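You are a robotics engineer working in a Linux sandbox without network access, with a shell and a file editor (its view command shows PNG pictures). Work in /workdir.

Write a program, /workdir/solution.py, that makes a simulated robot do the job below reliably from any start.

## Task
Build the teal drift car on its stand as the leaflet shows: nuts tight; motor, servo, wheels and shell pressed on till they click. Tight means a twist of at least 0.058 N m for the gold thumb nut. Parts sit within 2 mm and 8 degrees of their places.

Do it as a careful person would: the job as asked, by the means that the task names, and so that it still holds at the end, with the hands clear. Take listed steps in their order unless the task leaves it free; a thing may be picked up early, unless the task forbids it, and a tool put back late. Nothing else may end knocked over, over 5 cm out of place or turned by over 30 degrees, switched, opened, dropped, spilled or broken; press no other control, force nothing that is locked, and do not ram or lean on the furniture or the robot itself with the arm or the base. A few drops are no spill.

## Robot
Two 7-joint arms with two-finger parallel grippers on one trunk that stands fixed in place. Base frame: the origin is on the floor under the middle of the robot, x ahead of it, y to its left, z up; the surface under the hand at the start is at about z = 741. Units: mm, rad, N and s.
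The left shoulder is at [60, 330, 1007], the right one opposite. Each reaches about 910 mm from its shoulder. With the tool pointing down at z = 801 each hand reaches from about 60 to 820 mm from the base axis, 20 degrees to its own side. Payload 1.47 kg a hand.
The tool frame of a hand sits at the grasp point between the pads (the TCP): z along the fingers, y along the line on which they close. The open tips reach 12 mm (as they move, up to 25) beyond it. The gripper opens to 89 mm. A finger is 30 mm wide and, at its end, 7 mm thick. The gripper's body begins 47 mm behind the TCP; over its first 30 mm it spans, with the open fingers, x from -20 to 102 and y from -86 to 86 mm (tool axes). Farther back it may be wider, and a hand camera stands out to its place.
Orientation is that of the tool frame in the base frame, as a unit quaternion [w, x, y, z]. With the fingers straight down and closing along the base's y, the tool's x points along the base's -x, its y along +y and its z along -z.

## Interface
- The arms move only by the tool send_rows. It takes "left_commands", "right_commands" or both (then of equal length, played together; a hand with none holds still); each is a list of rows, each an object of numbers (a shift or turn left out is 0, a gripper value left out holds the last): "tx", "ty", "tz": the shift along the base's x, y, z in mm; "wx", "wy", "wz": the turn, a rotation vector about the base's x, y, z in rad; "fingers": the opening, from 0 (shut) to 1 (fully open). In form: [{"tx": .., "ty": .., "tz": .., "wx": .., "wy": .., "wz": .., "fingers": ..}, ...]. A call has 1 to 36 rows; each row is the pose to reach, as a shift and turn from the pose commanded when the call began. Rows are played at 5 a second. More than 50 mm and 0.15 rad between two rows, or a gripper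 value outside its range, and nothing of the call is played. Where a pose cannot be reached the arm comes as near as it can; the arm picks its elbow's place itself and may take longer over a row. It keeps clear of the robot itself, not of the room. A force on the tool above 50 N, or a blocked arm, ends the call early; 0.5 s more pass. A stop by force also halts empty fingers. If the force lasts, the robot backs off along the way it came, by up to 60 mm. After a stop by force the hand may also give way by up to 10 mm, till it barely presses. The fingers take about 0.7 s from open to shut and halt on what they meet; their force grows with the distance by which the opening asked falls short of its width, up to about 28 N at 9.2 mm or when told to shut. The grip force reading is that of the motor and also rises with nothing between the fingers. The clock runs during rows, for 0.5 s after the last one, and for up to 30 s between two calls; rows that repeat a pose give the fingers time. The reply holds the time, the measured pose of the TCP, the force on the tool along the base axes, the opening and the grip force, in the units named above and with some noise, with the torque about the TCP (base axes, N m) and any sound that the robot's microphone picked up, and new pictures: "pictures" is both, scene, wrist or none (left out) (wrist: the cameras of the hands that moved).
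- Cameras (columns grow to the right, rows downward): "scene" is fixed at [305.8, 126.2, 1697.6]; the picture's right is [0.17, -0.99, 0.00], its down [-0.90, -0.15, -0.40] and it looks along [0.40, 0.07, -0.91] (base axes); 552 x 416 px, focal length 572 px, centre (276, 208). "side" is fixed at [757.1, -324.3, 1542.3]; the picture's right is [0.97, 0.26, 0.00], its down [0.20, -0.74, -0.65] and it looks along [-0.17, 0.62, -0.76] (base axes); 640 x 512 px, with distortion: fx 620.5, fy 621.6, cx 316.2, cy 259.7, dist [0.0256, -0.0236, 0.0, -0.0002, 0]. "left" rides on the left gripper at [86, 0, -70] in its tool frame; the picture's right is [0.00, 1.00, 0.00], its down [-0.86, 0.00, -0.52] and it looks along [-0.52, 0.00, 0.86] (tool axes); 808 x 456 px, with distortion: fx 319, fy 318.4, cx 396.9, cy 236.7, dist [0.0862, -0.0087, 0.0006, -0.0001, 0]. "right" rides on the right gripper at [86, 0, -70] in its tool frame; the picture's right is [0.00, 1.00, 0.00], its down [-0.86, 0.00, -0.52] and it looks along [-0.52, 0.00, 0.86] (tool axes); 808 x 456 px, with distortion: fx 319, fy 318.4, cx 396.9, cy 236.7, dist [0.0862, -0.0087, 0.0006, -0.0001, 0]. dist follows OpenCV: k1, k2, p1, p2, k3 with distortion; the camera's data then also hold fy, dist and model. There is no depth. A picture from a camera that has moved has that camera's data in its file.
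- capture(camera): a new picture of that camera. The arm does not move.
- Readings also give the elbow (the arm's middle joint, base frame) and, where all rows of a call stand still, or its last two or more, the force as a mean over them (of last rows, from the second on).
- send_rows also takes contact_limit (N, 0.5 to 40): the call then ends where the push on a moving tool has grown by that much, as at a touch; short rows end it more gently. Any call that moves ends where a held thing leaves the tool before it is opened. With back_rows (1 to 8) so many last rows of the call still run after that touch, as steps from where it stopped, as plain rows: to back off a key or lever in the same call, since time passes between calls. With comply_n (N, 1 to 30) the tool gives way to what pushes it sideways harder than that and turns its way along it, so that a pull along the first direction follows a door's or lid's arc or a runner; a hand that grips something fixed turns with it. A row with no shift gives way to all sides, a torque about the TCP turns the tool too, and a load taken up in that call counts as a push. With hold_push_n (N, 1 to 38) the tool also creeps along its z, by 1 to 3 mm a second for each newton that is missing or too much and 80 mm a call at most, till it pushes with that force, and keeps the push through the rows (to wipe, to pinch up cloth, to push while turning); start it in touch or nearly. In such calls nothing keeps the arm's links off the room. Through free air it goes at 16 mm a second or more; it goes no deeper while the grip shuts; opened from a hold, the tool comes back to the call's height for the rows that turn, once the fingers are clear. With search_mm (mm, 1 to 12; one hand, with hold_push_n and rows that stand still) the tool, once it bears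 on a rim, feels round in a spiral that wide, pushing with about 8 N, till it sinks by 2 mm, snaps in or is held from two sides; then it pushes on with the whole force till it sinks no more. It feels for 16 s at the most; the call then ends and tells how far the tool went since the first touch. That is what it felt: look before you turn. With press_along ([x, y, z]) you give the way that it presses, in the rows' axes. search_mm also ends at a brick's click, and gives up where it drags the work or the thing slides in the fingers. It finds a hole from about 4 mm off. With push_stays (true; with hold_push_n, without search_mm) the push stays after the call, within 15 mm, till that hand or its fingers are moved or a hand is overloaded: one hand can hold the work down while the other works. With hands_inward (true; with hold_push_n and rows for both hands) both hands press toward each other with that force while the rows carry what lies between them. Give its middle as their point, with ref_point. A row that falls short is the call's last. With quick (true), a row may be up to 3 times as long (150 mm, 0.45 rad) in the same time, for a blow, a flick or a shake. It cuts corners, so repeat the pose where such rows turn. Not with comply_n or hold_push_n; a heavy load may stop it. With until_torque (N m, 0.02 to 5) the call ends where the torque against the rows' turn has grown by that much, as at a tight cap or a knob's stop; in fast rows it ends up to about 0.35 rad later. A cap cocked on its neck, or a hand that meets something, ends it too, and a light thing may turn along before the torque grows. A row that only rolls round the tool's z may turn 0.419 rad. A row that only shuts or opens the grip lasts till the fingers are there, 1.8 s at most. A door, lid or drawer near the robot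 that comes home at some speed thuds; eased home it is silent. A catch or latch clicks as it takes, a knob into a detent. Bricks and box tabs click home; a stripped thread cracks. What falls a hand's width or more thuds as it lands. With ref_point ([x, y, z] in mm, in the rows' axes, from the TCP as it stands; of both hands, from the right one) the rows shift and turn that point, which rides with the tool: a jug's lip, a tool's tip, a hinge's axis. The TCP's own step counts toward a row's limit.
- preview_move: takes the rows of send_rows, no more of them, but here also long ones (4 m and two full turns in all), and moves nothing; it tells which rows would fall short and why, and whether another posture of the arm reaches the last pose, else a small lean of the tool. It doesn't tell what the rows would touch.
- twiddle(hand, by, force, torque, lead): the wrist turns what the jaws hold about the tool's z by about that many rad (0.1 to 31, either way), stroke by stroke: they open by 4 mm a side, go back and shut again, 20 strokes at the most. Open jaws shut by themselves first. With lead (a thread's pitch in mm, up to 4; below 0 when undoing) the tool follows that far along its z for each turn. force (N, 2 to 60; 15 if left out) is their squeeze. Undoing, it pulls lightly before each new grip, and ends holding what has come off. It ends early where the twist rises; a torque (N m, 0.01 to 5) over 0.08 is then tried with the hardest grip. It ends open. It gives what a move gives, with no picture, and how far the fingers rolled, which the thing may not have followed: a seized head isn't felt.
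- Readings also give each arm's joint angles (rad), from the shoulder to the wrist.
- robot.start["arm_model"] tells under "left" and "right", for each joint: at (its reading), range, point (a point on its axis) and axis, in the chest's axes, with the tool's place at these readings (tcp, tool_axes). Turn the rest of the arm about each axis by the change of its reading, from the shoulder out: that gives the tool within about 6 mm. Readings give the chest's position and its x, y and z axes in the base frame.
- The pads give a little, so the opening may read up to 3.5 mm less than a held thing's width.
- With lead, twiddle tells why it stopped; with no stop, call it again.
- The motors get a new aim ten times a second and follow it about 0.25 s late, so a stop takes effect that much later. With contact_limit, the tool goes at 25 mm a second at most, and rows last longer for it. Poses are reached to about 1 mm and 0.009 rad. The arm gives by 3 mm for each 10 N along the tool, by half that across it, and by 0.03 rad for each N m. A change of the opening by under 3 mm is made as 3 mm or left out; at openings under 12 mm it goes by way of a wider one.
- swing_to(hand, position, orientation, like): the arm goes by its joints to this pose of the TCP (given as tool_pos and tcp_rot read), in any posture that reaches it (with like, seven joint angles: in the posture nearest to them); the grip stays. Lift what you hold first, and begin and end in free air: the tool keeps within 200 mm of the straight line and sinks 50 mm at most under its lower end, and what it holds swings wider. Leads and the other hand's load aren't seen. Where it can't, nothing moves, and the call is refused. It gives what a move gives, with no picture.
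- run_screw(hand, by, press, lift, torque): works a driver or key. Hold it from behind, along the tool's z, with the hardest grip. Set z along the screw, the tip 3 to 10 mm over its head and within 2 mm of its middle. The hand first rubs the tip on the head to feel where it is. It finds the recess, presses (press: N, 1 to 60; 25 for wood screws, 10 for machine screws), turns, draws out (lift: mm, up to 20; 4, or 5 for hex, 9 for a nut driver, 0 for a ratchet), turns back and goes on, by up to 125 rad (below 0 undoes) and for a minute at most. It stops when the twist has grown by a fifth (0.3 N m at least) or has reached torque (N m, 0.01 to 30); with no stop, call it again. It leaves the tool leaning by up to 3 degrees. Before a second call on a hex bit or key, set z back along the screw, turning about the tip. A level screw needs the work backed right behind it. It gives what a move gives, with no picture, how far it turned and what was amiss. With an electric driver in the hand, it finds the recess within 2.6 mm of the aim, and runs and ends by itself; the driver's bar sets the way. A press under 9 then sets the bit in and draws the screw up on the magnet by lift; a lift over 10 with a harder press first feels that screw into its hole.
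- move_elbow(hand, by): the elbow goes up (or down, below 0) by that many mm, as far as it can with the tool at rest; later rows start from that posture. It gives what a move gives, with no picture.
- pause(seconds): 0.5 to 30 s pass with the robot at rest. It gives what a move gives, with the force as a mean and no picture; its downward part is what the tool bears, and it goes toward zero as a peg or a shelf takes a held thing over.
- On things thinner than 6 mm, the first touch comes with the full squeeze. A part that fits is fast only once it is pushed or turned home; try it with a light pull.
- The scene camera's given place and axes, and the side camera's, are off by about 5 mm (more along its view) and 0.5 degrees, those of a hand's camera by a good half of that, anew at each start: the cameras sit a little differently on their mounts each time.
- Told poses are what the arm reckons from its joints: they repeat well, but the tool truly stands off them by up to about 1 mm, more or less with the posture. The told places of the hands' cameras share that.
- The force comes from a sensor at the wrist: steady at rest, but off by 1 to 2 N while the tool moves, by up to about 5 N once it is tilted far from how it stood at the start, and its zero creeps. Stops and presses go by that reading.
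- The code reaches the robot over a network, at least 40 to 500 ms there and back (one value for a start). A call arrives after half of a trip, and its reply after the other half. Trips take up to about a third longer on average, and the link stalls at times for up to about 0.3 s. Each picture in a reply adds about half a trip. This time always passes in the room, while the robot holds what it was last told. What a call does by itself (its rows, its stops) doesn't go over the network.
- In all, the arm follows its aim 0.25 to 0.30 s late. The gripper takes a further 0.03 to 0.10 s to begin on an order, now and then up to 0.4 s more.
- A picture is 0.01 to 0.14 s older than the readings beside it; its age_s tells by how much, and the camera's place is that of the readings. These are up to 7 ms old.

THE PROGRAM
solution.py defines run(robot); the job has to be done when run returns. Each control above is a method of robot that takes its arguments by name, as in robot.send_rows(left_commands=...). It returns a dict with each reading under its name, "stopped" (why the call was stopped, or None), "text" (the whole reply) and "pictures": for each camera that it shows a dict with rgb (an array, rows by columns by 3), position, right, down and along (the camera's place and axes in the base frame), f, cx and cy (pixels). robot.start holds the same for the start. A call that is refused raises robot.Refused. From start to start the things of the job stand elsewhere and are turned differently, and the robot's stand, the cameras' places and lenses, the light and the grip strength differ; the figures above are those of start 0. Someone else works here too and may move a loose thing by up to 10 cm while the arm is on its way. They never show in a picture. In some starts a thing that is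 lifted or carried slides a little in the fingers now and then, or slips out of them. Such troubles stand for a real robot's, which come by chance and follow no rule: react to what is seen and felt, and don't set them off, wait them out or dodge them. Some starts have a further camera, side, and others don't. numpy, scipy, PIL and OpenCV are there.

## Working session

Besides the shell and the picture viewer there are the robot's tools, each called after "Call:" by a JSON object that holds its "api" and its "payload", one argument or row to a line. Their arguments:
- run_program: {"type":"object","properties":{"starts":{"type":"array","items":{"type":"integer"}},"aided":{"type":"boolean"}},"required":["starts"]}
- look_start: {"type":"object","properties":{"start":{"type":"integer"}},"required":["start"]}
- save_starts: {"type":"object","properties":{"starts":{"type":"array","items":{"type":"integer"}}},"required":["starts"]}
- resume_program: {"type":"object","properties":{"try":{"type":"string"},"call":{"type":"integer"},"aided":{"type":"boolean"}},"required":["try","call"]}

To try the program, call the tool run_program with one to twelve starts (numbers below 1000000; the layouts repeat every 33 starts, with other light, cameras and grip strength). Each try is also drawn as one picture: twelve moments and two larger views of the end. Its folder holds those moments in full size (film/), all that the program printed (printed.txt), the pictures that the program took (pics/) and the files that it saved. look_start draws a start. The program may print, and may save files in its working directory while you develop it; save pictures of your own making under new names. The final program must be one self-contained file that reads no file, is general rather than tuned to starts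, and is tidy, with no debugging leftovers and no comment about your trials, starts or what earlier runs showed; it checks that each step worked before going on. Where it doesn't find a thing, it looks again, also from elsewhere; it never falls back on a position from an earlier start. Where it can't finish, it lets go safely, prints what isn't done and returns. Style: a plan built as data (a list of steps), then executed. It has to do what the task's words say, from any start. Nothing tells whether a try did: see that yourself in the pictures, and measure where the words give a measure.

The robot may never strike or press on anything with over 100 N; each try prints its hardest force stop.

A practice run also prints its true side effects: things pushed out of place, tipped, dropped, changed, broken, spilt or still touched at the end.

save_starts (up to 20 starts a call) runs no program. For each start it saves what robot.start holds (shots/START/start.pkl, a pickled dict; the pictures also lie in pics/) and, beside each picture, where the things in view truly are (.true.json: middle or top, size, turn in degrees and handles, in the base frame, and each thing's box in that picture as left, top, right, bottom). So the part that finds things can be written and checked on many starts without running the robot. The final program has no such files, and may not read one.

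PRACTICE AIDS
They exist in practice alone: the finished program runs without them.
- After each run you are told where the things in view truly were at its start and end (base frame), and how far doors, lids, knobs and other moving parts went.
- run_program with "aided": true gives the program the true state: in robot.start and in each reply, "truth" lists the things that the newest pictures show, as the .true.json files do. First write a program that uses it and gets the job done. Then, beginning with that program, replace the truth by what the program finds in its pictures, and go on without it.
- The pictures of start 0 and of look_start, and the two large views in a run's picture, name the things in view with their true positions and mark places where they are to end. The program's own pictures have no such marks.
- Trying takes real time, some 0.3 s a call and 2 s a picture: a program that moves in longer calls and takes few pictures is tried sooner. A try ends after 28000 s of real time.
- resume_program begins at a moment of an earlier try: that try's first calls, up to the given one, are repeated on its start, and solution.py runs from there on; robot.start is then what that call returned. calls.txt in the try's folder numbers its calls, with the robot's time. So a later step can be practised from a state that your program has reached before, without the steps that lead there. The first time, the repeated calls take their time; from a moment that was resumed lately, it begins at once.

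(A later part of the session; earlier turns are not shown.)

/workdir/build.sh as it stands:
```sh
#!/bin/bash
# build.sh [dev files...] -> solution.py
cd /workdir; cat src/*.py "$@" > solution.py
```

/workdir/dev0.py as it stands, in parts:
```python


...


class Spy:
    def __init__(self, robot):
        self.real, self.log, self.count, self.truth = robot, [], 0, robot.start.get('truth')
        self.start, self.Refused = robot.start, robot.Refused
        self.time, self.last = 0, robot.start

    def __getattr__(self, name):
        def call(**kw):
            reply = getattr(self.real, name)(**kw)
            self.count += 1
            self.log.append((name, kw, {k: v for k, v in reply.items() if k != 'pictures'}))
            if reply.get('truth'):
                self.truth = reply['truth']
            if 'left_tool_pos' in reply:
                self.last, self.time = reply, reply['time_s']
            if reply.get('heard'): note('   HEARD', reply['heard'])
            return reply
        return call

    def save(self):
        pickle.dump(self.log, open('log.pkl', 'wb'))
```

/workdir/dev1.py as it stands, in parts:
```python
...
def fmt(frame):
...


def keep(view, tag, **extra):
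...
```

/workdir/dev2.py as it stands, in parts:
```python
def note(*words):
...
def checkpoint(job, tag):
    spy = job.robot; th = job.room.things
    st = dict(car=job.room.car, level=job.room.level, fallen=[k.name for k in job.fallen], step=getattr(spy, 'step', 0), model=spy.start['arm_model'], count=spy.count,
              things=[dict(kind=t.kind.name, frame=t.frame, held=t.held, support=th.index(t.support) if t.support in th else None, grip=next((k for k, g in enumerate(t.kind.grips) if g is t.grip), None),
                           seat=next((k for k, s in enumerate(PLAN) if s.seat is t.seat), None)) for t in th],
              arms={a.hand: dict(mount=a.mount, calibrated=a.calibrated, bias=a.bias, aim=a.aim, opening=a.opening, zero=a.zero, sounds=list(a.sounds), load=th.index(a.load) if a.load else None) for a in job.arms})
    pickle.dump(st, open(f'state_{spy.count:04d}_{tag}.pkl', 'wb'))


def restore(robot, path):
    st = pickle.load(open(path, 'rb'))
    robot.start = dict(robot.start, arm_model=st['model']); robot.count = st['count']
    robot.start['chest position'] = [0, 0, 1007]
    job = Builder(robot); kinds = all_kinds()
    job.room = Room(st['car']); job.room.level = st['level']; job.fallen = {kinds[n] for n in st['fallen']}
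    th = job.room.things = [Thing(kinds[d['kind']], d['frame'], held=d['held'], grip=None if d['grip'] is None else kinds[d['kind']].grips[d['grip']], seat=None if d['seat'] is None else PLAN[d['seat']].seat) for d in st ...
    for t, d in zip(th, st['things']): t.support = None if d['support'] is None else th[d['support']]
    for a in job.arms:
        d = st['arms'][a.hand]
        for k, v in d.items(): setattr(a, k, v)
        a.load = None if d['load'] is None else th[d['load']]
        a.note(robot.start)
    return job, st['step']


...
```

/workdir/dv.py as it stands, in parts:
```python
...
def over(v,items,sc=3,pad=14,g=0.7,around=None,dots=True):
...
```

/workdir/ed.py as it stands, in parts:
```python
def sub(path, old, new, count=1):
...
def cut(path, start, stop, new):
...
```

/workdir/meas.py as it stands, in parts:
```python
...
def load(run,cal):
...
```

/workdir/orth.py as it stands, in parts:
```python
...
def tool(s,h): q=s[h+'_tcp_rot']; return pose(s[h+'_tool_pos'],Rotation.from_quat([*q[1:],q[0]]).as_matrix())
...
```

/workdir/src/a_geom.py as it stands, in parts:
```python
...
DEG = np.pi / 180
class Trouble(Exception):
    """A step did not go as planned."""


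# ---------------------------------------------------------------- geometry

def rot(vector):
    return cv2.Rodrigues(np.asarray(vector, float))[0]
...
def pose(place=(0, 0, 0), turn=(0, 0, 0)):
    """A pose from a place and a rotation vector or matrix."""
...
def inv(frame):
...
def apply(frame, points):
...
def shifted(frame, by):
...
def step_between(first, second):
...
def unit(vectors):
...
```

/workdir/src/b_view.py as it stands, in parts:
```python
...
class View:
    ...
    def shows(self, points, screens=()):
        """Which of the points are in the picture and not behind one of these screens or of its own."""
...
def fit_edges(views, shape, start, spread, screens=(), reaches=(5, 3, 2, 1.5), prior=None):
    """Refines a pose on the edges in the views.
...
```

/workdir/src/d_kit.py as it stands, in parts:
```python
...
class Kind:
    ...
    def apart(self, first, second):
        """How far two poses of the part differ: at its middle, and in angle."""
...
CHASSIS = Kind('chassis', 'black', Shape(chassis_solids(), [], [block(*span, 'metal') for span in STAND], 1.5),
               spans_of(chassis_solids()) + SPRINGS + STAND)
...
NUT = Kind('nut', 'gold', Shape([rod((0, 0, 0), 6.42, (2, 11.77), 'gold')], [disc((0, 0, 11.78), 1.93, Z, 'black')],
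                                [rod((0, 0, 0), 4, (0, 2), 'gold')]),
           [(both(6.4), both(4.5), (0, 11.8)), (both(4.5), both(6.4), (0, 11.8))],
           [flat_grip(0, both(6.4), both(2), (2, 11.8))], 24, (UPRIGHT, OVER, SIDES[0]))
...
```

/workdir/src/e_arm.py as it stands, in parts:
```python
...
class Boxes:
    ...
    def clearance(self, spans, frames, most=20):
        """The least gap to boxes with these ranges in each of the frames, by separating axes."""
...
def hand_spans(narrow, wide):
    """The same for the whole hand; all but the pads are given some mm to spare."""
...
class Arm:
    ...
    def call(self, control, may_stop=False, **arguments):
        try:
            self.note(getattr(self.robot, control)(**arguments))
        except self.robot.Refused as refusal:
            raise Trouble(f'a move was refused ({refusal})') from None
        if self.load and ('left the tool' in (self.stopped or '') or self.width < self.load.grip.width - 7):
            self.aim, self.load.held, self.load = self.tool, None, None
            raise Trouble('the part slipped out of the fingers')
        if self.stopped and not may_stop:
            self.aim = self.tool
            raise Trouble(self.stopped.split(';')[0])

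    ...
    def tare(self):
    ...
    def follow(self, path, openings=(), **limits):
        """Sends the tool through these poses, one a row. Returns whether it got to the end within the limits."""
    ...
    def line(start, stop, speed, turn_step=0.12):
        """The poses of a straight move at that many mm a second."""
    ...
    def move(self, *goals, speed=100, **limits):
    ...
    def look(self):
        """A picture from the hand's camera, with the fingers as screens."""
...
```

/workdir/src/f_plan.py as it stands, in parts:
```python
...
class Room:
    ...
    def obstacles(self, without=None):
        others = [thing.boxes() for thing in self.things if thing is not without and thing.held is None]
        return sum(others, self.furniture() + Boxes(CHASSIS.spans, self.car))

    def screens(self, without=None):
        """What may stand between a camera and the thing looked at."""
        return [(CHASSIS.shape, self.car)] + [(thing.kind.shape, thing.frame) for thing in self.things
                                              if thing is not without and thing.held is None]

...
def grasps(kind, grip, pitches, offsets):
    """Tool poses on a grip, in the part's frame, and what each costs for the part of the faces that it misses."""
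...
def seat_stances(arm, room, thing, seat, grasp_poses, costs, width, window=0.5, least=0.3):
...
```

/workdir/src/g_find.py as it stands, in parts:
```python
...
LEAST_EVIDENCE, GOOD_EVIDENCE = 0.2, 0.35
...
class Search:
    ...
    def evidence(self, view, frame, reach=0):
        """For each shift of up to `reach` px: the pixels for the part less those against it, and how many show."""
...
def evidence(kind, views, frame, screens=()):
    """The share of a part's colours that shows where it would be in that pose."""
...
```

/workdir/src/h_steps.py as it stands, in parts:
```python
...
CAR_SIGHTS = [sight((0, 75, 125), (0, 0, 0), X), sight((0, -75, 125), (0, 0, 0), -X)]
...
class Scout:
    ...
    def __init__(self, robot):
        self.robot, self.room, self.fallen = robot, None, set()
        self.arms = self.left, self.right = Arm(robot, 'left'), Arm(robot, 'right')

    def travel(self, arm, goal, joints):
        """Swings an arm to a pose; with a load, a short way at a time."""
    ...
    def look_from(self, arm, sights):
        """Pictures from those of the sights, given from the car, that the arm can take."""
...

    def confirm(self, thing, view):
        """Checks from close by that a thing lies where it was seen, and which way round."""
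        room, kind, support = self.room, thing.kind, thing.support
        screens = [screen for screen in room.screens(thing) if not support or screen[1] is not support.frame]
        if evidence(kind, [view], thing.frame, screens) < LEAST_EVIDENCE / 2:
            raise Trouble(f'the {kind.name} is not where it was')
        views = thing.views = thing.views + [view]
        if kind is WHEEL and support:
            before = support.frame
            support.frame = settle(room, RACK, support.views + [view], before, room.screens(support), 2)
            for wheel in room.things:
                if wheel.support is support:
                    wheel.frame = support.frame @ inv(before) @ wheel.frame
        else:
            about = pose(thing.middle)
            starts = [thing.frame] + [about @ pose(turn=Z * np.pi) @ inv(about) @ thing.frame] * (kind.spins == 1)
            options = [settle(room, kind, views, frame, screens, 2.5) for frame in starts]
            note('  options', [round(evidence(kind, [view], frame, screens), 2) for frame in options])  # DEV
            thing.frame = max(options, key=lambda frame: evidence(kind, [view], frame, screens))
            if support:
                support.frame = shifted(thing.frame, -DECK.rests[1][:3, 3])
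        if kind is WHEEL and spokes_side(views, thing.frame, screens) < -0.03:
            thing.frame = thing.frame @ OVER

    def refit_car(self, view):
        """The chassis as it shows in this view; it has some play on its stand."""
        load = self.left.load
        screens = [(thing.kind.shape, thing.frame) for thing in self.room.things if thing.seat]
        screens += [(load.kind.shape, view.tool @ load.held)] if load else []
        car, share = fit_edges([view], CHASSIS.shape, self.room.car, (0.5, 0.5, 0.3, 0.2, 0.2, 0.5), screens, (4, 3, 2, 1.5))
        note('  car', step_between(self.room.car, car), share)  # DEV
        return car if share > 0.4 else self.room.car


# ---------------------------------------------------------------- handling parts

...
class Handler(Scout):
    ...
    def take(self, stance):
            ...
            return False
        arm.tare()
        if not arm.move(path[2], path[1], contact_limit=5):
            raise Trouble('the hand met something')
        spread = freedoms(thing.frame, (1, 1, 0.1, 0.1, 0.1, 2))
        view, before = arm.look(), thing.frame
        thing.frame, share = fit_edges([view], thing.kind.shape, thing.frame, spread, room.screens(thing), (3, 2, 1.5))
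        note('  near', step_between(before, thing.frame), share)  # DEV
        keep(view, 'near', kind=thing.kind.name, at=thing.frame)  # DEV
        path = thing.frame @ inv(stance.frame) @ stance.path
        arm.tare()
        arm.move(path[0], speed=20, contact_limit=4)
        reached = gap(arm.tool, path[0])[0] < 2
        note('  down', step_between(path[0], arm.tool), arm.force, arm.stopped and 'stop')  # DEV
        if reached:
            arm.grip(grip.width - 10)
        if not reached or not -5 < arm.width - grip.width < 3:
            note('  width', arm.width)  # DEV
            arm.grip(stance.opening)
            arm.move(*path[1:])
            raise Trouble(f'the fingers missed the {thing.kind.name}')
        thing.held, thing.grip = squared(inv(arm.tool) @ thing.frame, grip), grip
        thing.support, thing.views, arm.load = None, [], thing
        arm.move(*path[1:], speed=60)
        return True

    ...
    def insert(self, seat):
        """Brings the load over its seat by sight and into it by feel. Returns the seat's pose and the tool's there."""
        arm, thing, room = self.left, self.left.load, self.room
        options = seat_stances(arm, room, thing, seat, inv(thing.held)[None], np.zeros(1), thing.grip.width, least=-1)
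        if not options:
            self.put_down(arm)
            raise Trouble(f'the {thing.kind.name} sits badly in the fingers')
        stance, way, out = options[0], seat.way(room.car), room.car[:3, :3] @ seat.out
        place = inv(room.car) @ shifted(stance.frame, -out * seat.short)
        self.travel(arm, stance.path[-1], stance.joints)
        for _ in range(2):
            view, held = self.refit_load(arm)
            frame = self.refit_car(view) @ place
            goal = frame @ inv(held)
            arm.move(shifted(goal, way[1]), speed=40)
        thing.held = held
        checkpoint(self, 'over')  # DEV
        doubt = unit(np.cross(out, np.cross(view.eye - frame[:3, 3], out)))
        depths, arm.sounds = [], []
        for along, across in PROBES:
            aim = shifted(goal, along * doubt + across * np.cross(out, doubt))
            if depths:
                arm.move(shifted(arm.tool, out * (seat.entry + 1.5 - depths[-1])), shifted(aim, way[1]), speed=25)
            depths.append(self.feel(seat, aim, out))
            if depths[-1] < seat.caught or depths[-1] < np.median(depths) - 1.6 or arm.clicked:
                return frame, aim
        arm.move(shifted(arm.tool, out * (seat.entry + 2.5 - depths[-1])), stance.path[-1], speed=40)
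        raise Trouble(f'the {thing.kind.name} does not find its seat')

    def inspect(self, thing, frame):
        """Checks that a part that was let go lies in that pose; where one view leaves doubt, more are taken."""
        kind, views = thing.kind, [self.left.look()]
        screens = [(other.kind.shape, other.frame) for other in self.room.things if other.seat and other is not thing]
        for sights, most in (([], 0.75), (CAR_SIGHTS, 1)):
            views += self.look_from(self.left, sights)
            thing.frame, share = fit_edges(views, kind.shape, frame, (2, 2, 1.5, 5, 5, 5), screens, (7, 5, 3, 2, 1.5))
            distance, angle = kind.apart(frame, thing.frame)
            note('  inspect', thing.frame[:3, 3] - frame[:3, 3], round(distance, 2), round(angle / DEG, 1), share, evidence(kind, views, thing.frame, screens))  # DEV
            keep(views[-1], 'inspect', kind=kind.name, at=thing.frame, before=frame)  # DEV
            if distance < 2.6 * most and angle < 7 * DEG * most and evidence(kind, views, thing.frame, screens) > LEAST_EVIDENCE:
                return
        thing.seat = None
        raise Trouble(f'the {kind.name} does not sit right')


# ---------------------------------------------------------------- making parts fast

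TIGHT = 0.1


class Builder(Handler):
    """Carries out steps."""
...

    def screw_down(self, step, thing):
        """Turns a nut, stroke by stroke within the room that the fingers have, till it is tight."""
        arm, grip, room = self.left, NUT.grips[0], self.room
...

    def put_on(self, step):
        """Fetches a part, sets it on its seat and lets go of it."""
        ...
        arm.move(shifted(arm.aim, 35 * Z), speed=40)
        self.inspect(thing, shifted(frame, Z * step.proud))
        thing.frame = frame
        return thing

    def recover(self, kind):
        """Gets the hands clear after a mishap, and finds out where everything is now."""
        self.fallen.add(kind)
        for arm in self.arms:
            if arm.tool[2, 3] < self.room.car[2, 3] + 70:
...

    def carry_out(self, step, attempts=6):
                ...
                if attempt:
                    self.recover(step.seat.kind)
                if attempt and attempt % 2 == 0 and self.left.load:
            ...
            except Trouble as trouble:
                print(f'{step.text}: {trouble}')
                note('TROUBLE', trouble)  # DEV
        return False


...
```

```bash
cd /workdir && python -c "
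import pickle,glob,numpy as np
for f in sorted(glob.glob('runs/*/log.pkl')):
    L=pickle.load(open(f,'rb'))
    try: g=[r[2]['left_grip_force'] for r in L if 'left_grip_force' in r[2]]
    except Exception as e: continue
    g=np.array(g); 
    if len(g) and g.max()>5: print(f,g.max(),np.median(g[g>0.8*g.max()]))
"; cat runs/018_start7/notes.txt | cut -c1-200 | head -150
```

```text
runs/011_start9/log.pkl 28.6 25.4
runs/012_start10/log.pkl 27.7 27.5
runs/013_start43/log.pkl 27.2 22.8
runs/014_start2/log.pkl 27.7 25.2
runs/015_start2/log.pkl 27.6 25.25
runs/016_start43/log.pkl 28.4 25.15
runs/018_start2/log.pkl 27.0 25.3
runs/018_start7/log.pkl 24.7 22.6
runs/018_start9/log.pkl 27.7 25.5
runs/019_start2/log.pkl 28.4 27.9
[14 21s] calibrated left [-0.17  3.31 -0.52  0.37  0.27 -0.15] 741.99 1138 6
[14 21s] car [654.85 124.18 797.5 ] [-0.13 -0.03 -0.1 ] 0.74
[14 21s] stock shell(542,-122,762) top d(743,42,754) rest(743,42,748) rack(647,308,746) wheel(667,299,758) wheel(626,317,758) rack(644,23,746) wheel(623,19,759) wheel(666,27,759) batte(544,135,747) bu
[14 21s] == press the motor in
[14 21s]  take motor left at [633.42 238.14 749.6 ] cost 1.7 axis 0 off 3 depth 4.5 tilt 0 open +12
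[18 36s]   options [np.float64(0.68), np.float64(0.42)]
[18 36s]   hover [ 0.03 -0.02 -0.05 -0.05 -0.05 -0.29]
[20 38s]   near [ 0.24 -0.24  0.01  0.   -0.   -0.21] 0.76
[21 40s]   down [-0.2   0.29  0.15 -0.18 -0.26  0.12] [-0.1 -0.2 -0.3] None
[28 48s]   held [-0.12  0.58 -0.27] [ 0.04 -0.07  1.14] 0.67 0.69 28.10
[28 48s]   car [ 0.44  0.19  0.12 -0.01  0.04 -0.1 ] 0.79
[30 50s]   held [-0.08  0.55 -0.09] [0.13 0.47 0.44] 0.61 0.73 28.10
[30 50s]   car [0.3  0.48 0.16 0.01 0.03 0.57] 0.76
[33 55s]   felt [ 0.02 -0.47  0.55] [-0.3  0.6  5.1] []
[38 61s]   inspect [ 0.61 -0.02  0.48] 0.79 0.30 0.68 0.67
[44 69s]   push 8 [-0.1 -0.1 -0.2] [0.4 0.1 6.7] []
[45 70s]   push 12 [ 0.  -0.2 -0.4] [ 1.1 -0.7 12.1] []
[46 72s]   push 16 [ 0.  -0.2 -0.6] [-0.5 -0.1 15.9] []
[47 73s]    HEARD snap
[47 73s]   push 20 [ 0.2  0.2 -1.4] [ 1.1  0.2 18.4] ['snap']
[49 77s] == press the servo in
[49 77s]  take servo left at [668.19 371.25 748.97] cost 3.0 axis 0 off 9 depth 1.0 tilt 0 open +12
[53 82s]   options [np.float64(0.46), np.float64(0.72)]
[53 82s]   hover [   0.11   -0.04    0.02    0.1     0.14 -314.03]
[53 82s]  take servo left at [668.15 371.15 748.99] cost 3.2 axis 0 off 9 depth 1.0 tilt 0 open +12
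[57 91s]   options [np.float64(0.76), np.float64(0.49)]
[57 91s]   hover [ 0.12  0.07 -0.12  0.01 -0.02  0.15]
[59 93s]   near [ 0.67  0.1   0.01  0.    0.   -0.83] 0.96
[60 95s]   down [-0.33  0.03 -0.2   0.39  0.24  0.03] [0.4 0.  0.1] None
[69 107s]   held [-0.12  0.49 -0.24] [0.06 0.2  0.27] 0.88 0.74 22.70
[69 107s]   car [-0.07 -0.2   0.15  0.05 -0.07  0.53] 0.72
[71 109s]   held [-0.07  0.51 -0.2 ] [0.03 0.01 0.95] 0.68 0.65 22.70
[71 109s]   car [-0.02  0.17 -0.04 -0.06 -0.15  0.63] 0.71
[74 114s]   felt [0.6  0.03 1.05] [-0.5 -0.2  5.4] []
[79 120s]   inspect [ 1.27 -0.03  1.52] 2.13 1.90 0.76 0.59
[83 128s]   inspect [ 0.41  0.28 -0.01] 0.42 0.70 0.70 0.67
[90 140s]   push 8 [ 0.  -0.1 -0.3] [ 0.4 -0.6  6.2] []
[91 141s]   push 12 [-0.2 -0.9 -1.3] [ 0.7 -1.2 11.1] []
[92 143s]    HEARD snap
[92 143s]   push 16 [-0.4 -0.8 -2. ] [-0.1  0.6 14.7] ['snap']
[94 146s] == set the speed controller in
[94 146s]  take speed controller left at [706.91 219.88 747.43] cost 2.6 axis 0 off -0 depth 0.0 tilt 0 open +12
[98 154s]   options [np.float64(0.81)]
[98 154s]   hover [ 0.02  0.07 -0.05  0.01  0.   -0.56]
[100 157s]   near [ 0.41  0.05 -0.01  0.   -0.   -0.26] 0.95
[101 159s]   down [ 0.29  0.08 -0.33  0.02 -0.22 -0.25] [ 0.   0.  -0.3] None
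[108 168s]   held [-0.09  0.41  0.06] [0.01 1.47 0.36] 0.80 0.85 25.90
[108 168s]   car [ 0.16  0.13 -0.24 -0.01 -0.12  0.39] 0.74
[110 170s]   held [-0.11  0.41  0.04] [0.04 0.94 0.46] 0.69 0.74 25.90
[110 170s]   car [ 0.28 -0.03 -0.19 -0.04  0.03  0.49] 0.70
[112 173s]   felt [ 0.08 -0.19 -0.7 ] [-0.1  0.   0.3] []
[117 179s]   inspect [ 1.93 -0.59  3.09] 3.54 3.00 0.71 0.68
[121 187s]   inspect [-0.45  0.07  1.23] 1.21 5.20 0.68 0.85
[121 187s] == set the battery in
[121 187s]  take battery left at [543.74 135.44 747.35] cost 2.4 axis 0 off -0 depth 0.0 tilt 0 open +12
[125 196s]   options [np.float64(0.76)]
[125 196s]   hover [ 0.29 -0.11  0.34 -0.07 -0.08  0.05]
[127 199s]   near [ 0.34 -0.1  -0.02  0.    0.    0.6 ] 0.92
[128 201s]   down [-0.03 -0.11 -0.46 -0.32  0.11  0.06] [-0.5  0.1  0.2] None
[135 211s]   held [-0.26  0.39 -0.1 ] [ 0.02  0.59 -0.43] 0.81 0.62 42.80
[135 211s]   car [ 0.29  0.01 -0.52  0.01 -0.08  0.46] 0.71
[137 212s]   held [-0.26  0.25  0.08] [-0.02  4.09 -0.22] 0.77 0.63 42.80
[137 212s]   car [ 0.12  0.08 -0.16  0.04 -0.01  0.53] 0.68
[139 217s]   felt [-0.19 -0.41 -0.11] [-0.6  0.5  2.9] []
[144 223s]   inspect [ 1.22 -0.25  0.95] 1.53 0.60 0.76 0.65
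[144 223s] == set the bumper on its pins
[144 223s]  take bumper left at [569.3  401.78 746.59] cost 3.8 axis 0 off -6 depth 3.0 tilt 0 open +6
[148 232s]   options [np.float64(0.85)]
[148 232s]   hover [ 0.1   0.02 -0.25 -0.01  0.01 -0.05]
[150 235s]   near [ 0.02 -0.19 -0.   -0.    0.   -0.12] 0.77
[151 237s]   down [-0.56 -0.51  0.09 -0.44 -0.31  0.08] [-0.2 -0.2 -0.1] None
[162 251s]   held [-0.2   0.28 -1.39] [-0.04 -0.5   0.84] 0.70 0.83 42.10
[162 251s]   car [ 0.52 -0.34 -0.04  0.03  0.02 -0.15] 0.65
[164 253s]   held [-0.11  0.45 -1.19] [-0.07  0.39  1.71] 0.66 0.82 42.10
[164 253s]   car [ 0.35 -0.2  -0.38  0.06 -0.03 -0.16] 0.72
[169 260s]   felt [-1.55  0.3  -0.27] [ 3.6 -1.6  3.4] []
[174 267s]   inspect [-1.04  0.62 -0.52] 1.18 2.60 0.93 0.83
[174 267s] == set the top deck on its studs
[174 267s]  take top deck left at [742.78  42.03 754.32] cost 2.3 axis 1 off 2 depth 3.0 tilt 15 open +12
[179 275s]   options [np.float64(0.8)]
[179 275s]   hover [ 0.06 -0.06  0.15 -0.01  0.03  0.4 ]
[181 278s]   near [-0.07  0.05  0.   -0.   -0.   -0.55] 0.73
[182 280s]   down [ 0.24 -0.58 -0.02  0.02  0.01 -0.4 ] [-0.1 -0.2 -0.7] None
[188 287s]   held [-0.02  0.35 -0.1 ] [ 0.03 -1.68 -0.81] 0.86 0.80 15.80
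[188 287s]   car [ 0.11  0.03 -0.09  0.02 -0.06 -0.08] 0.56
[190 289s]   held [-0.08  0.32  0.04] [ 0.04  0.79 -0.99] 0.80 0.81 15.80
[190 289s]   car [ 0.03  0.18 -0.05  0.01 -0.03 -0.22] 0.59
[192 292s]   felt [ 0.13 -0.34  6.28] [ 0.3 -0.2  0.4] []
[197 298s]   inspect [ 0.87 -0.59  1.87] 2.14 0.80 0.87 0.73
[201 306s]   inspect [ 0.41 -0.36  0.37] 0.66 0.60 0.76 0.78
[201 306s] == tighten the front nut
[201 306s]  take nut left at [459.96  45.07 745.94] cost 1.4 axis 0 off -0 depth 2.0 tilt 0 open +12
[206 316s]   options [np.float64(0.54)]
[206 316s]   hover [ 0.26  0.    0.08  0.03 -0.   -0.92]
[208 319s]   near [ 0.17 -0.26 -0.    0.    0.   -0.02] 0.61
[209 321s]   down [-0.11 -0.16 -0.37 -0.14  0.09  0.09] [0. 0. 0.] None
[216 328s]   held [-0.04  0.42 -0.57] [0.04 0.54 0.05] 0.82 0.75 13.00
[216 328s]   car [ 0.71  0.16  0.26  0.04 -0.07 -0.75] 0.73
[218 330s]   held [-0.03  0.41 -0.56] [0.03 0.71 0.03] 0.74 0.66 13.00
[218 330s]   car [ 0.44  0.22 -0.19  0.04 -0.02 -0.61] 0.77
[221 335s]   felt [ 0.34 -0.05  4.67] [1.  0.2 2.6] []
[226 341s]   inspect [ 0.21 -1.51 -0.76] 1.65 0.90 0.77 0.62
[229 349s]   car [ 0.32  0.16 -0.32 -0.03 -0.03 -0.37] 0.73
[229 349s]   rolls -1.50 0.60 [ 0.   0.  27.6] [127.28 127.28   0.  ]
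[232 358s]   stroke 0 [ 0.17 -0.28  0.47] [0.2 0.3 0.2] [-0.04 -0.02 -0.01] [-0.09  0.02 -0.01] 13.00 14.40 None []
[236 366s]   stroke 1 [0.27 0.22 0.07] [ 0.   0.7 -0.2] [-0.07 -0.02  0.  ] [-0.06 -0.03  0.  ] 13.00 13.90 None []
[240 374s]   stroke 2 [-0.23  0.22 -0.23] [-2.8  0.3 -0.2] [-0.06 -0.03 -0.01] [-0.1   0.04  0.  ] 13.00 13.80 None []
[244 382s]   stroke 3 [ 0.27 -0.38  0.37] [-0.5  0.1  0.4] [-0.12 -0.01 -0.01] [-0.08  0.    0.01] 13.00 13.60 None []
[248 390s]   stroke 4 [-0.03 -0.08  0.07] [-0.5  0.4  0.1] [-0.06  0.    0.  ] [-0.05 -0.03  0.  ] 13.00 14.20 None []
[252 399s]   stroke 5 [-0.13 -0.08 -0.13] [-0.8 -0.2 -0.1] [-0.06  0.01 -0.01] [-0.02 -0.07  0.  ] 13.00 15.10 None []
[256 407s]   stroke 6 [-0.23  0.22  0.07] [-0.1  0.2 -0.1] [-0.02 -0.06 -0.01] [-0.09  0.04  0.  ] 13.00 14.40 None []
[260 416s]   stroke 7 [-0.13  0.02 -0.33] [ 0.6 -0.2  0.3] [-0.1  0.   0. ] [-0.06  0.06 -0.01] 13.00 13.70 None []
[264 424s]   stroke 8 [-0.03  0.02 -0.13] [-0.3  0.2  0.2] [-0.09 -0.03  0.  ] [-0.04 -0.06 -0.01] 13.00 14.20 None []
[268 432s]   stroke 9 [-0.23 -0.18  0.17] [-0.5  0.1  0.1] [-0.07  0.04 -0.01] [-0.07 -0.04 -0.01] 13.00 14.50 None []
[272 441s]   stroke 10 [-0.13  0.12 -0.03] [-0.2  0.1  0.5] [-0.04  0.01 -0.01] [-0.06  0.    0.  ] 13.00 13.70 None []
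[276 450s]   stroke 11 [-0.03 -0.28 -0.23] [0.  0.2 0. ] [-0.01  0.02 -0.01] [-0.1  -0.01 -0.02] 13.00 15.00 None []
[280 458s]   stroke 12 [-0.03 -0.08 -0.13] [-0.2  0.4 -0.1] [-0.06 -0.01  0.  ] [-0.12  0.02 -0.01] 13.00 15.40 None []
[284 467s]   stroke 13 [ 0.17 -0.18 -0.23] [0.4 0.2 0.5] [-0.15  0.03 -0.01] [-0.08  0.06 -0.02] 13.00 14.70 None []
[288 476s]   stroke 14 [-0.13  0.02  0.17] [-0.5  0.5 -0.3] [-0.08  0.02 -0.01] [-0.1   0.03 -0.01] 13.00 14.90 None []
[292 484s]   stroke 15 [-0.03 -0.18 -0.13] [-2.8  1.5  1.4] [-0.06  0.01 -0.01] [-0.12  0.15  0.01] 13.00 14.00 None []
[296 493s]   stroke 16 [ 0.47 -0.08 -0.13] [ 0.4  0.4 -0.3] [-0.14  0.02 -0.02] [-0.13  0.06 -0.01] 13.00 15.30 None []
[300 502s]   stroke 17 [-0.43  0.02 -0.33] [ 0.3  0.3 -0.4] [-0.11  0.07 -0.02] [-0.05  0.04  0.03] 13.00 14.70 None []
[304 513s]   stroke 18 [-0.23  0.52 -0.23] [ 0.3 -0.2 -0.2] [ 0.01  0.06 -0.01] [-0.01  0.02  0.03] 13.00 14.80 None []
[308 523s]   stroke 19 [-0.13  0.42 -0.43] [0.7 0.4 0. ] [-0.07  0.01 -0.02] [-0.11  0.06  0.03] 13.00 15.40 None []
[312 534s]   stroke 20 [-0.13  0.42 -0.43] [ 0.7 -0.3 -0.2] [-0.1   0.12 -0.01] [-0.04  0.07  0.02] 13.00 14.90 None []
[316 545s]   stroke 21 [-0.23  0.02 -0.53] [ 0.8  0.4 -0.2] [-0.08  0.03 -0.01] [-0.12  0.06  0.02] 13.00 14.20 None []
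[320 556s]   stroke 22 [-0.33  0.22 -0.33] [ 0.5  0.3 -0.2] [-0.09  0.09  0.  ] [-0.09  0.03  0.01] 13.00 14.20 None []
[324 565s]   stroke 23 [-0.33  0.22 -0.63] [ 0.6  0.  -0.3] [-0.07  0.06 -0.02] [-0.08  0.07  0.01] 13.00 14.50 None []
[328 576s]   stroke 24 [ 0.17  0.12 -0.43] [ 0.5  0.4 -0.1] [-0.08  0.06 -0.01] [-0.08  0.01  0.01] 13.00 13.40 None []
[332 586s]   stroke 25 [ 0.07  0.12 -0.23] [ 0.2 -0.2 -0.2] [-0.1   0.04 -0.02] [-0.05 -0.02  0.02] 13.00 13.40 None []
[336 594s]   stroke 26 [-0.43 -1.28 -0.93] [ 0.6 -1.2 -0.2] [-0.08  0.07 -0.02] [-0.09  0.09 -0.06] 13.00 14.10 stopped in row 7 (left hand): the torque grew by the amount asked; the commanded pose is
[338 597s] == tighten the rear nut
[338 597s]  take nut left at [710.51 363.89 747.71] cost 1.8 axis 0 off -0 depth 3.0 tilt 0 open +12
[342 606s]   options [np.float64(0.75)]
[342 606s]   hover [ 0.25 -0.38 -0.05 -0.01  0.   -0.94]
[344 608s]   near [ 0.43 -0.14 -0.01  0.    0.    0.02] 0.85
[345 610s]   down [0.24 0.15 0.71 0.02 0.19 0.11] [ 0.   0.2 -0.3] None
[352 620s]   held [-0.04  0.52 -1.  ] [0.03 0.82 0.01] 0.68 0.70 13.00
[352 620s]   car [ 0.31 -0.22 -0.02 -0.03 -0.01 -0.21] 0.68
[354 622s]   held [-0.04  0.53 -1.01] [0.03 0.84 0.02] 0.81 0.72 13.00
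[354 622s]   car [ 0.35  0.17  0.05 -0.03  0.02 -0.44] 0.64
[357 626s]   felt [-0.65  0.08  4.34] [-1.2  0.7  3. ] []
[362 633s]   inspect [-0.42  0.06  0.32] 0.52 0.30 1.00 0.61
[365 639s]   car [ 0.06  0.58 -0.03 -0.03  0.07 -0.05] 0.66
[365 639s]   rolls -0.20 0.30 [ 0.   0.  27.6] [127.28 127.28   0.  ]
[368 644s]   stroke 0 [-0.11 -0.11 -0.07] [ 0.4 -0.5  0. ] [-0.07  0.08 -0.02] [-0.08  0.07 -0.02] 13.00 14.00 None []
[372 650s]   stroke 1 [ 0.09  0.19 -0.27] [ 0.2 -0.5 -0.2] [-0.04  0.05 -0.01] [-0.06  0.07 -0.03] 13.00 14.40 None []
[376 655s]   stroke 2 [ 0.19  0.09 -0.17] [ 0.3 -0.5  0. ] [-0.04  0.11 -0.02] [-0.1   0.06 -0.01] 13.00 13.50 None []
[380 660s]   stroke 3 [ 0.39  0.09 -0.37] [ 0.  -0.4  0.1] [-0.02  0.06 -0.02] [-0.11  0.07 -0.03] 13.00 13.40 None []
[384 665s]   stroke 4 [-0.11  0.09 -0.47] [ 0.  -0.2 -0.3] [-0.06  0.04 -0.01] [-0.1   0.07  0.  ] 13.00 14.20 None []
```

```bash
cd /workdir
python - <<'EOF'
from ed import *
cut('h','    def screw_down(self, step, thing):','    def put_on(self, step):','''    def free_rolls(self, stance, thing, spans):
        """How far the hand may roll either way from a stance."""
        arm, rolls = stance.arm, np.arange(-16, 17) / 10
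        tools = np.array([stance.path[0] @ pose(turn=Z * roll) for roll in rolls])
        wrist = stance.joints[6] + rolls * np.sign(arm.model.axes[6] @ arm.model.tool[:3, 2])
        blocked = ((self.room.obstacles(thing).clearance(spans, tools) < 0.5) | (abs(rolls) > 1.55)
                   | (abs(wrist) > arm.model.limits[6, 1] - 0.15))
        return rolls[blocked & (rolls < 0)].max() + 0.1, rolls[blocked & (rolls > 0)].min() - 0.1

    def screw_down(self, step, thing):
        """Runs a nut down with a light grip, stroke by stroke, then tightens it slowly with the hardest one."""
        arm, grip, room = self.left, NUT.grips[0], self.room
        opening = grip.width + 5
        options = [(stance, self.free_rolls(stance, thing, hand_spans(grip.width, opening))) for stance in
                   seat_stances(arm, room, thing, step.seat, *grasps(NUT, grip, (0,), (0,)), grip.width, 2)]
        if not options:
            raise Trouble('the nut cannot be turned')
        stance, (low, high) = max(options, key=lambda option: np.log(np.ptp(option[1]) + 0.01) - 0.2 * option[0].cost)
        arm.grip(opening)
        self.travel(arm, stance.path[-1], stance.joints)
        goal = self.refit_car(arm.look()) @ inv(room.car) @ stance.path[0]
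        note('  rolls', low, high, fmt(stance.grasp))  # DEV
        checkpoint(self, 'screw')  # DEV

        def twist(squeeze, stop, pace):
            """Makes one stroke, and returns the twist that the nut bore at its end."""
            first, last = goal @ pose(turn=Z * low), goal @ pose(turn=Z * stop)
            back, forth = arm.line(arm.aim, first, 100, 0.4), arm.line(first, last, 100, pace)
            arm.follow(back + [first] * 2 + forth + [last] * 2, [opening] * (len(back) + 1) + [squeeze])
            borne = arm.torque
            arm.grip(opening)
            note('  stroke', stop, squeeze, (arm.torque - borne) @ goal[:3, 2], (arm.tool - goal)[:3, 3], arm.sounds)  # DEV
            return (arm.torque - borne) @ goal[:3, 2]

        arm.tare()
        if not arm.move(goal, speed=25, contact_limit=5):
            raise Trouble('the hand met something')
        tight = any(twist(grip.width - 5, high, 0.3) > 0.3 * TIGHT
                    and all(twist(0, min(low + 0.5, high), 0.06) > share * TIGHT for share in (0.6, 1, 1))
                    for _ in range(int(MOST_TURN / max(high - low, 0.3))))
        arm.move(shifted(arm.aim, 35 * Z), speed=40)
        if not tight:
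            raise Trouble('the nut does not come tight')
        self.inspect(thing, thing.frame)

''')
sub('h','TIGHT = 0.1\n','TIGHT = 0.058\nMOST_TURN = 90\n')
cut('h','    def inspect(self, thing, frame):','# ---------------------------------------------------------------- making parts fast','''    def inspect(self, thing, frame):
        """Checks that a part that was let go lies in that pose. One view tells nothing along its line of sight;
        where it leaves doubt, more are taken."""
        kind, room, views = thing.kind, self.room, [self.left.look()]
        place, thing.frame = inv(self.car_seen) @ frame, frame
        for sights in ([], CAR_SIGHTS):
            views += self.look_from(self.left, sights)
            frame = self.refit_car(*views) @ place
            screens = [(shape, self.car_seen if at is room.car else at) for shape, at in room.screens(thing)]
            found, share = fit_edges(views, kind.shape, frame, (2, 2, 1.5, 5, 5, 5), screens, (7, 5, 3, 2, 1.5))
            off, ray = apply(found, kind.middle) - apply(frame, kind.middle), unit(views[0].eye - frame[:3, 3])
            distance, angle = np.linalg.norm(off if sights else np.cross(off, ray)), kind.apart(frame, found)[1]
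            shown = evidence(kind, views, found, screens)
            note('  inspect', off, round(distance, 2), round(angle / DEG, 1), share, shown)  # DEV
            keep(views[-1], 'inspect', kind=kind.name, at=found, before=frame)  # DEV
            if shown > LEAST_EVIDENCE and distance < (2.5 if sights else 1.5) and angle < (8 if sights else 6) * DEG:
                return
        thing.frame, thing.seat = found, None
        raise Trouble(f'the {kind.name} does not sit right')


''')
cut('h','    def refit_car(self, view):','# ---------------------------------------------------------------- handling parts','''    def refit_car(self, *views):
        """The chassis as it shows in these views; it has some play on its stand."""
        load = self.left.load
        screens = [(thing.kind.shape, thing.frame) for thing in self.room.things if thing.seat]
        screens += [(load.kind.shape, views[0].tool @ load.held)] if load else []
        car, share = fit_edges(views, CHASSIS.shape, self.room.car, (0.5, 0.5, 0.3, 0.2, 0.2, 0.7), screens, (4, 3, 2, 1.5))
        note('  car', step_between(self.room.car, car), share)  # DEV
        self.car_seen = car if share > 0.4 else self.room.car
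        return self.car_seen


''')
sub('h',"self.robot, self.room, self.fallen = robot, None, set()","self.robot, self.room, self.car_seen, self.fallen = robot, None, None, set()")
sub('h',"""        keep(view, 'near', kind=thing.kind.name, at=thing.frame)  # DEV
""","""        keep(view, 'near', kind=thing.kind.name, at=thing.frame)  # DEV
        if not self.shows(thing, view):
            raise Trouble(f'the {thing.kind.name} is not where it was')
""")
sub('h',"""    def confirm(self, thing, view):
        \"\"\"Checks from close by that a thing lies where it was seen, and which way round.\"\"\"
        room, kind, support = self.room, thing.kind, thing.support
        screens = [screen for screen in room.screens(thing) if not support or screen[1] is not support.frame]
        if evidence(kind, [view], thing.frame, screens) < LEAST_EVIDENCE / 2:
""","""    def shows(self, thing, view):
        note('  shows', evidence(thing.kind, [view], thing.frame, self.room.screens(thing, thing.support)))  # DEV
        return evidence(thing.kind, [view], thing.frame, self.room.screens(thing, thing.support)) > LEAST_EVIDENCE / 2

    def confirm(self, thing, view):
        \"\"\"Checks from close by that a thing lies where it was seen, and which way round.\"\"\"
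        room, kind, support = self.room, thing.kind, thing.support
        screens = room.screens(thing, support)
        if not self.shows(thing, view):
""")
sub('f','''    def screens(self, without=None):''','''    def screens(self, *without):''')
sub('f','''                                              if thing is not without and thing.held is None]

    def count''','''                                              if thing not in without and thing.held is None]

    def count''')
sub('a','''    """A step did not go as planned."""
''','''    """A step did not go as planned."""


class Mishap(Trouble):
    """The same, and the part may have tipped over."""
''')
sub('e',"raise Trouble('the part slipped out of the fingers')","raise Mishap('the part slipped out of the fingers')")
sub('h',"raise Trouble(f'the fingers missed the {thing.kind.name}')","raise Mishap(f'the fingers missed the {thing.kind.name}')")
sub('h',"raise Trouble(f'the {kind.name} does not sit right')","raise Mishap(f'the {kind.name} does not sit right')")
sub('h','''    def recover(self, kind):
        """Gets the hands clear after a mishap, and finds out where everything is now."""
        self.fallen.add(kind)
''','''    def recover(self):
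        """Gets the hands clear after some trouble, and finds out where everything is now."""
''')
sub('h',"self.recover(step.seat.kind)","self.recover()")
sub('h',"""                print(f'{step.text}: {trouble}')
""","""                print(f'{step.text}: {trouble}')
                if isinstance(trouble, Mishap):
                    self.fallen.add(step.seat.kind)
""")
sub('dev0.py',"            reply = getattr(self.real, name)(**kw)\n","            if self.time - self.t0 > CAP: raise SystemError('time cap')\n            reply = getattr(self.real, name)(**kw)\n")
sub('dev0.py',"self.time, self.last = 0, robot.start","self.time, self.last = robot.start['time_s'], robot.start; self.t0 = self.time")
sub('dev0.py',"class Spy:","CAP = 1500\n\n\nclass Spy:")
sub('dev2.py',"job.room.level = st['level'];","job.room.level = st['level']; job.car_seen = st.get('car_seen', st['car']);")
sub('dev2.py',"st = dict(car=job.room.car,","st = dict(car=job.room.car, car_seen=job.car_seen,")
EOF
./build.sh dev0.py dev1.py dev2.py && python -c "import solution"; cat L.py; grep -n "screens(" src/*.py | wc -l
```

```text
import glob as _g, time, pickle, sys
for _f in sorted(_g.glob('/workdir/src/*.py')): exec(compile(open(_f).read(),_f,'exec'))
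from util import shots, bgr, gam, mont
np.set_printoptions(precision=2,suppress=True,linewidth=200)
9
```

```bash
cd /workdir && python - <<'EOF'
from ed import *
sub('h',"self.robot, self.room, self.car_seen, self.fallen = robot, None, None, set()","self.robot, self.room, self.fallen = robot, None, set()")
sub('h',"""        self.car_seen = car if share > 0.4 else self.room.car
        return self.car_seen
""","""        return car if share > 0.4 else self.room.car
""")
sub('dev2.py'," job.car_seen = st.get('car_seen', st['car']);","")
sub('dev2.py'," car_seen=job.car_seen,","")
sub('h','''    def inspect(self, thing, frame):
        """Checks that a part that was let go lies in that pose. One view tells nothing along its line of sight;
        where it leaves doubt, more are taken."""
        kind, room, views = thing.kind, self.room, [self.left.look()]
        place, thing.frame = inv(self.car_seen) @ frame, frame
        for sights in ([], CAR_SIGHTS):
            views += self.look_from(self.left, sights)
            frame = self.refit_car(*views) @ place
            screens = [(shape, self.car_seen if at is room.car else at) for shape, at in room.screens(thing)]
''','''    def inspect(self, thing, proud=0):
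        """Checks that a part sits in its seat, or that much above it. One view tells nothing along its line of
        sight; where it leaves doubt, more are taken."""
        kind, room, views = thing.kind, self.room, [self.left.look()]
        for sights in ([], CAR_SIGHTS):
            views += self.look_from(self.left, sights)
            change = self.refit_car(*views) @ inv(room.car)
            frame = change @ shifted(thing.frame, Z * proud)
            screens = [(shape, change @ at) for shape, at in room.screens(thing)]
''')
sub('h',"        self.inspect(thing, thing.frame)\n","        self.inspect(thing)\n")
sub('h',"""        self.inspect(thing, shifted(frame, Z * step.proud))
        thing.frame = frame
""","""        self.inspect(thing, step.proud)
""")
sub('h',"                return frame, aim\n","                return room.car @ place, aim\n")
sub('h',"""        arm.look()
        arm.move(path[1])
""","""        path = self.refit_car(arm.look()) @ inv(self.room.car) @ path
        arm.move(path[1])
""")
EOF
./build.sh dev0.py dev1.py dev2.py && python -c "import solution"
```

```text
(no output)
```

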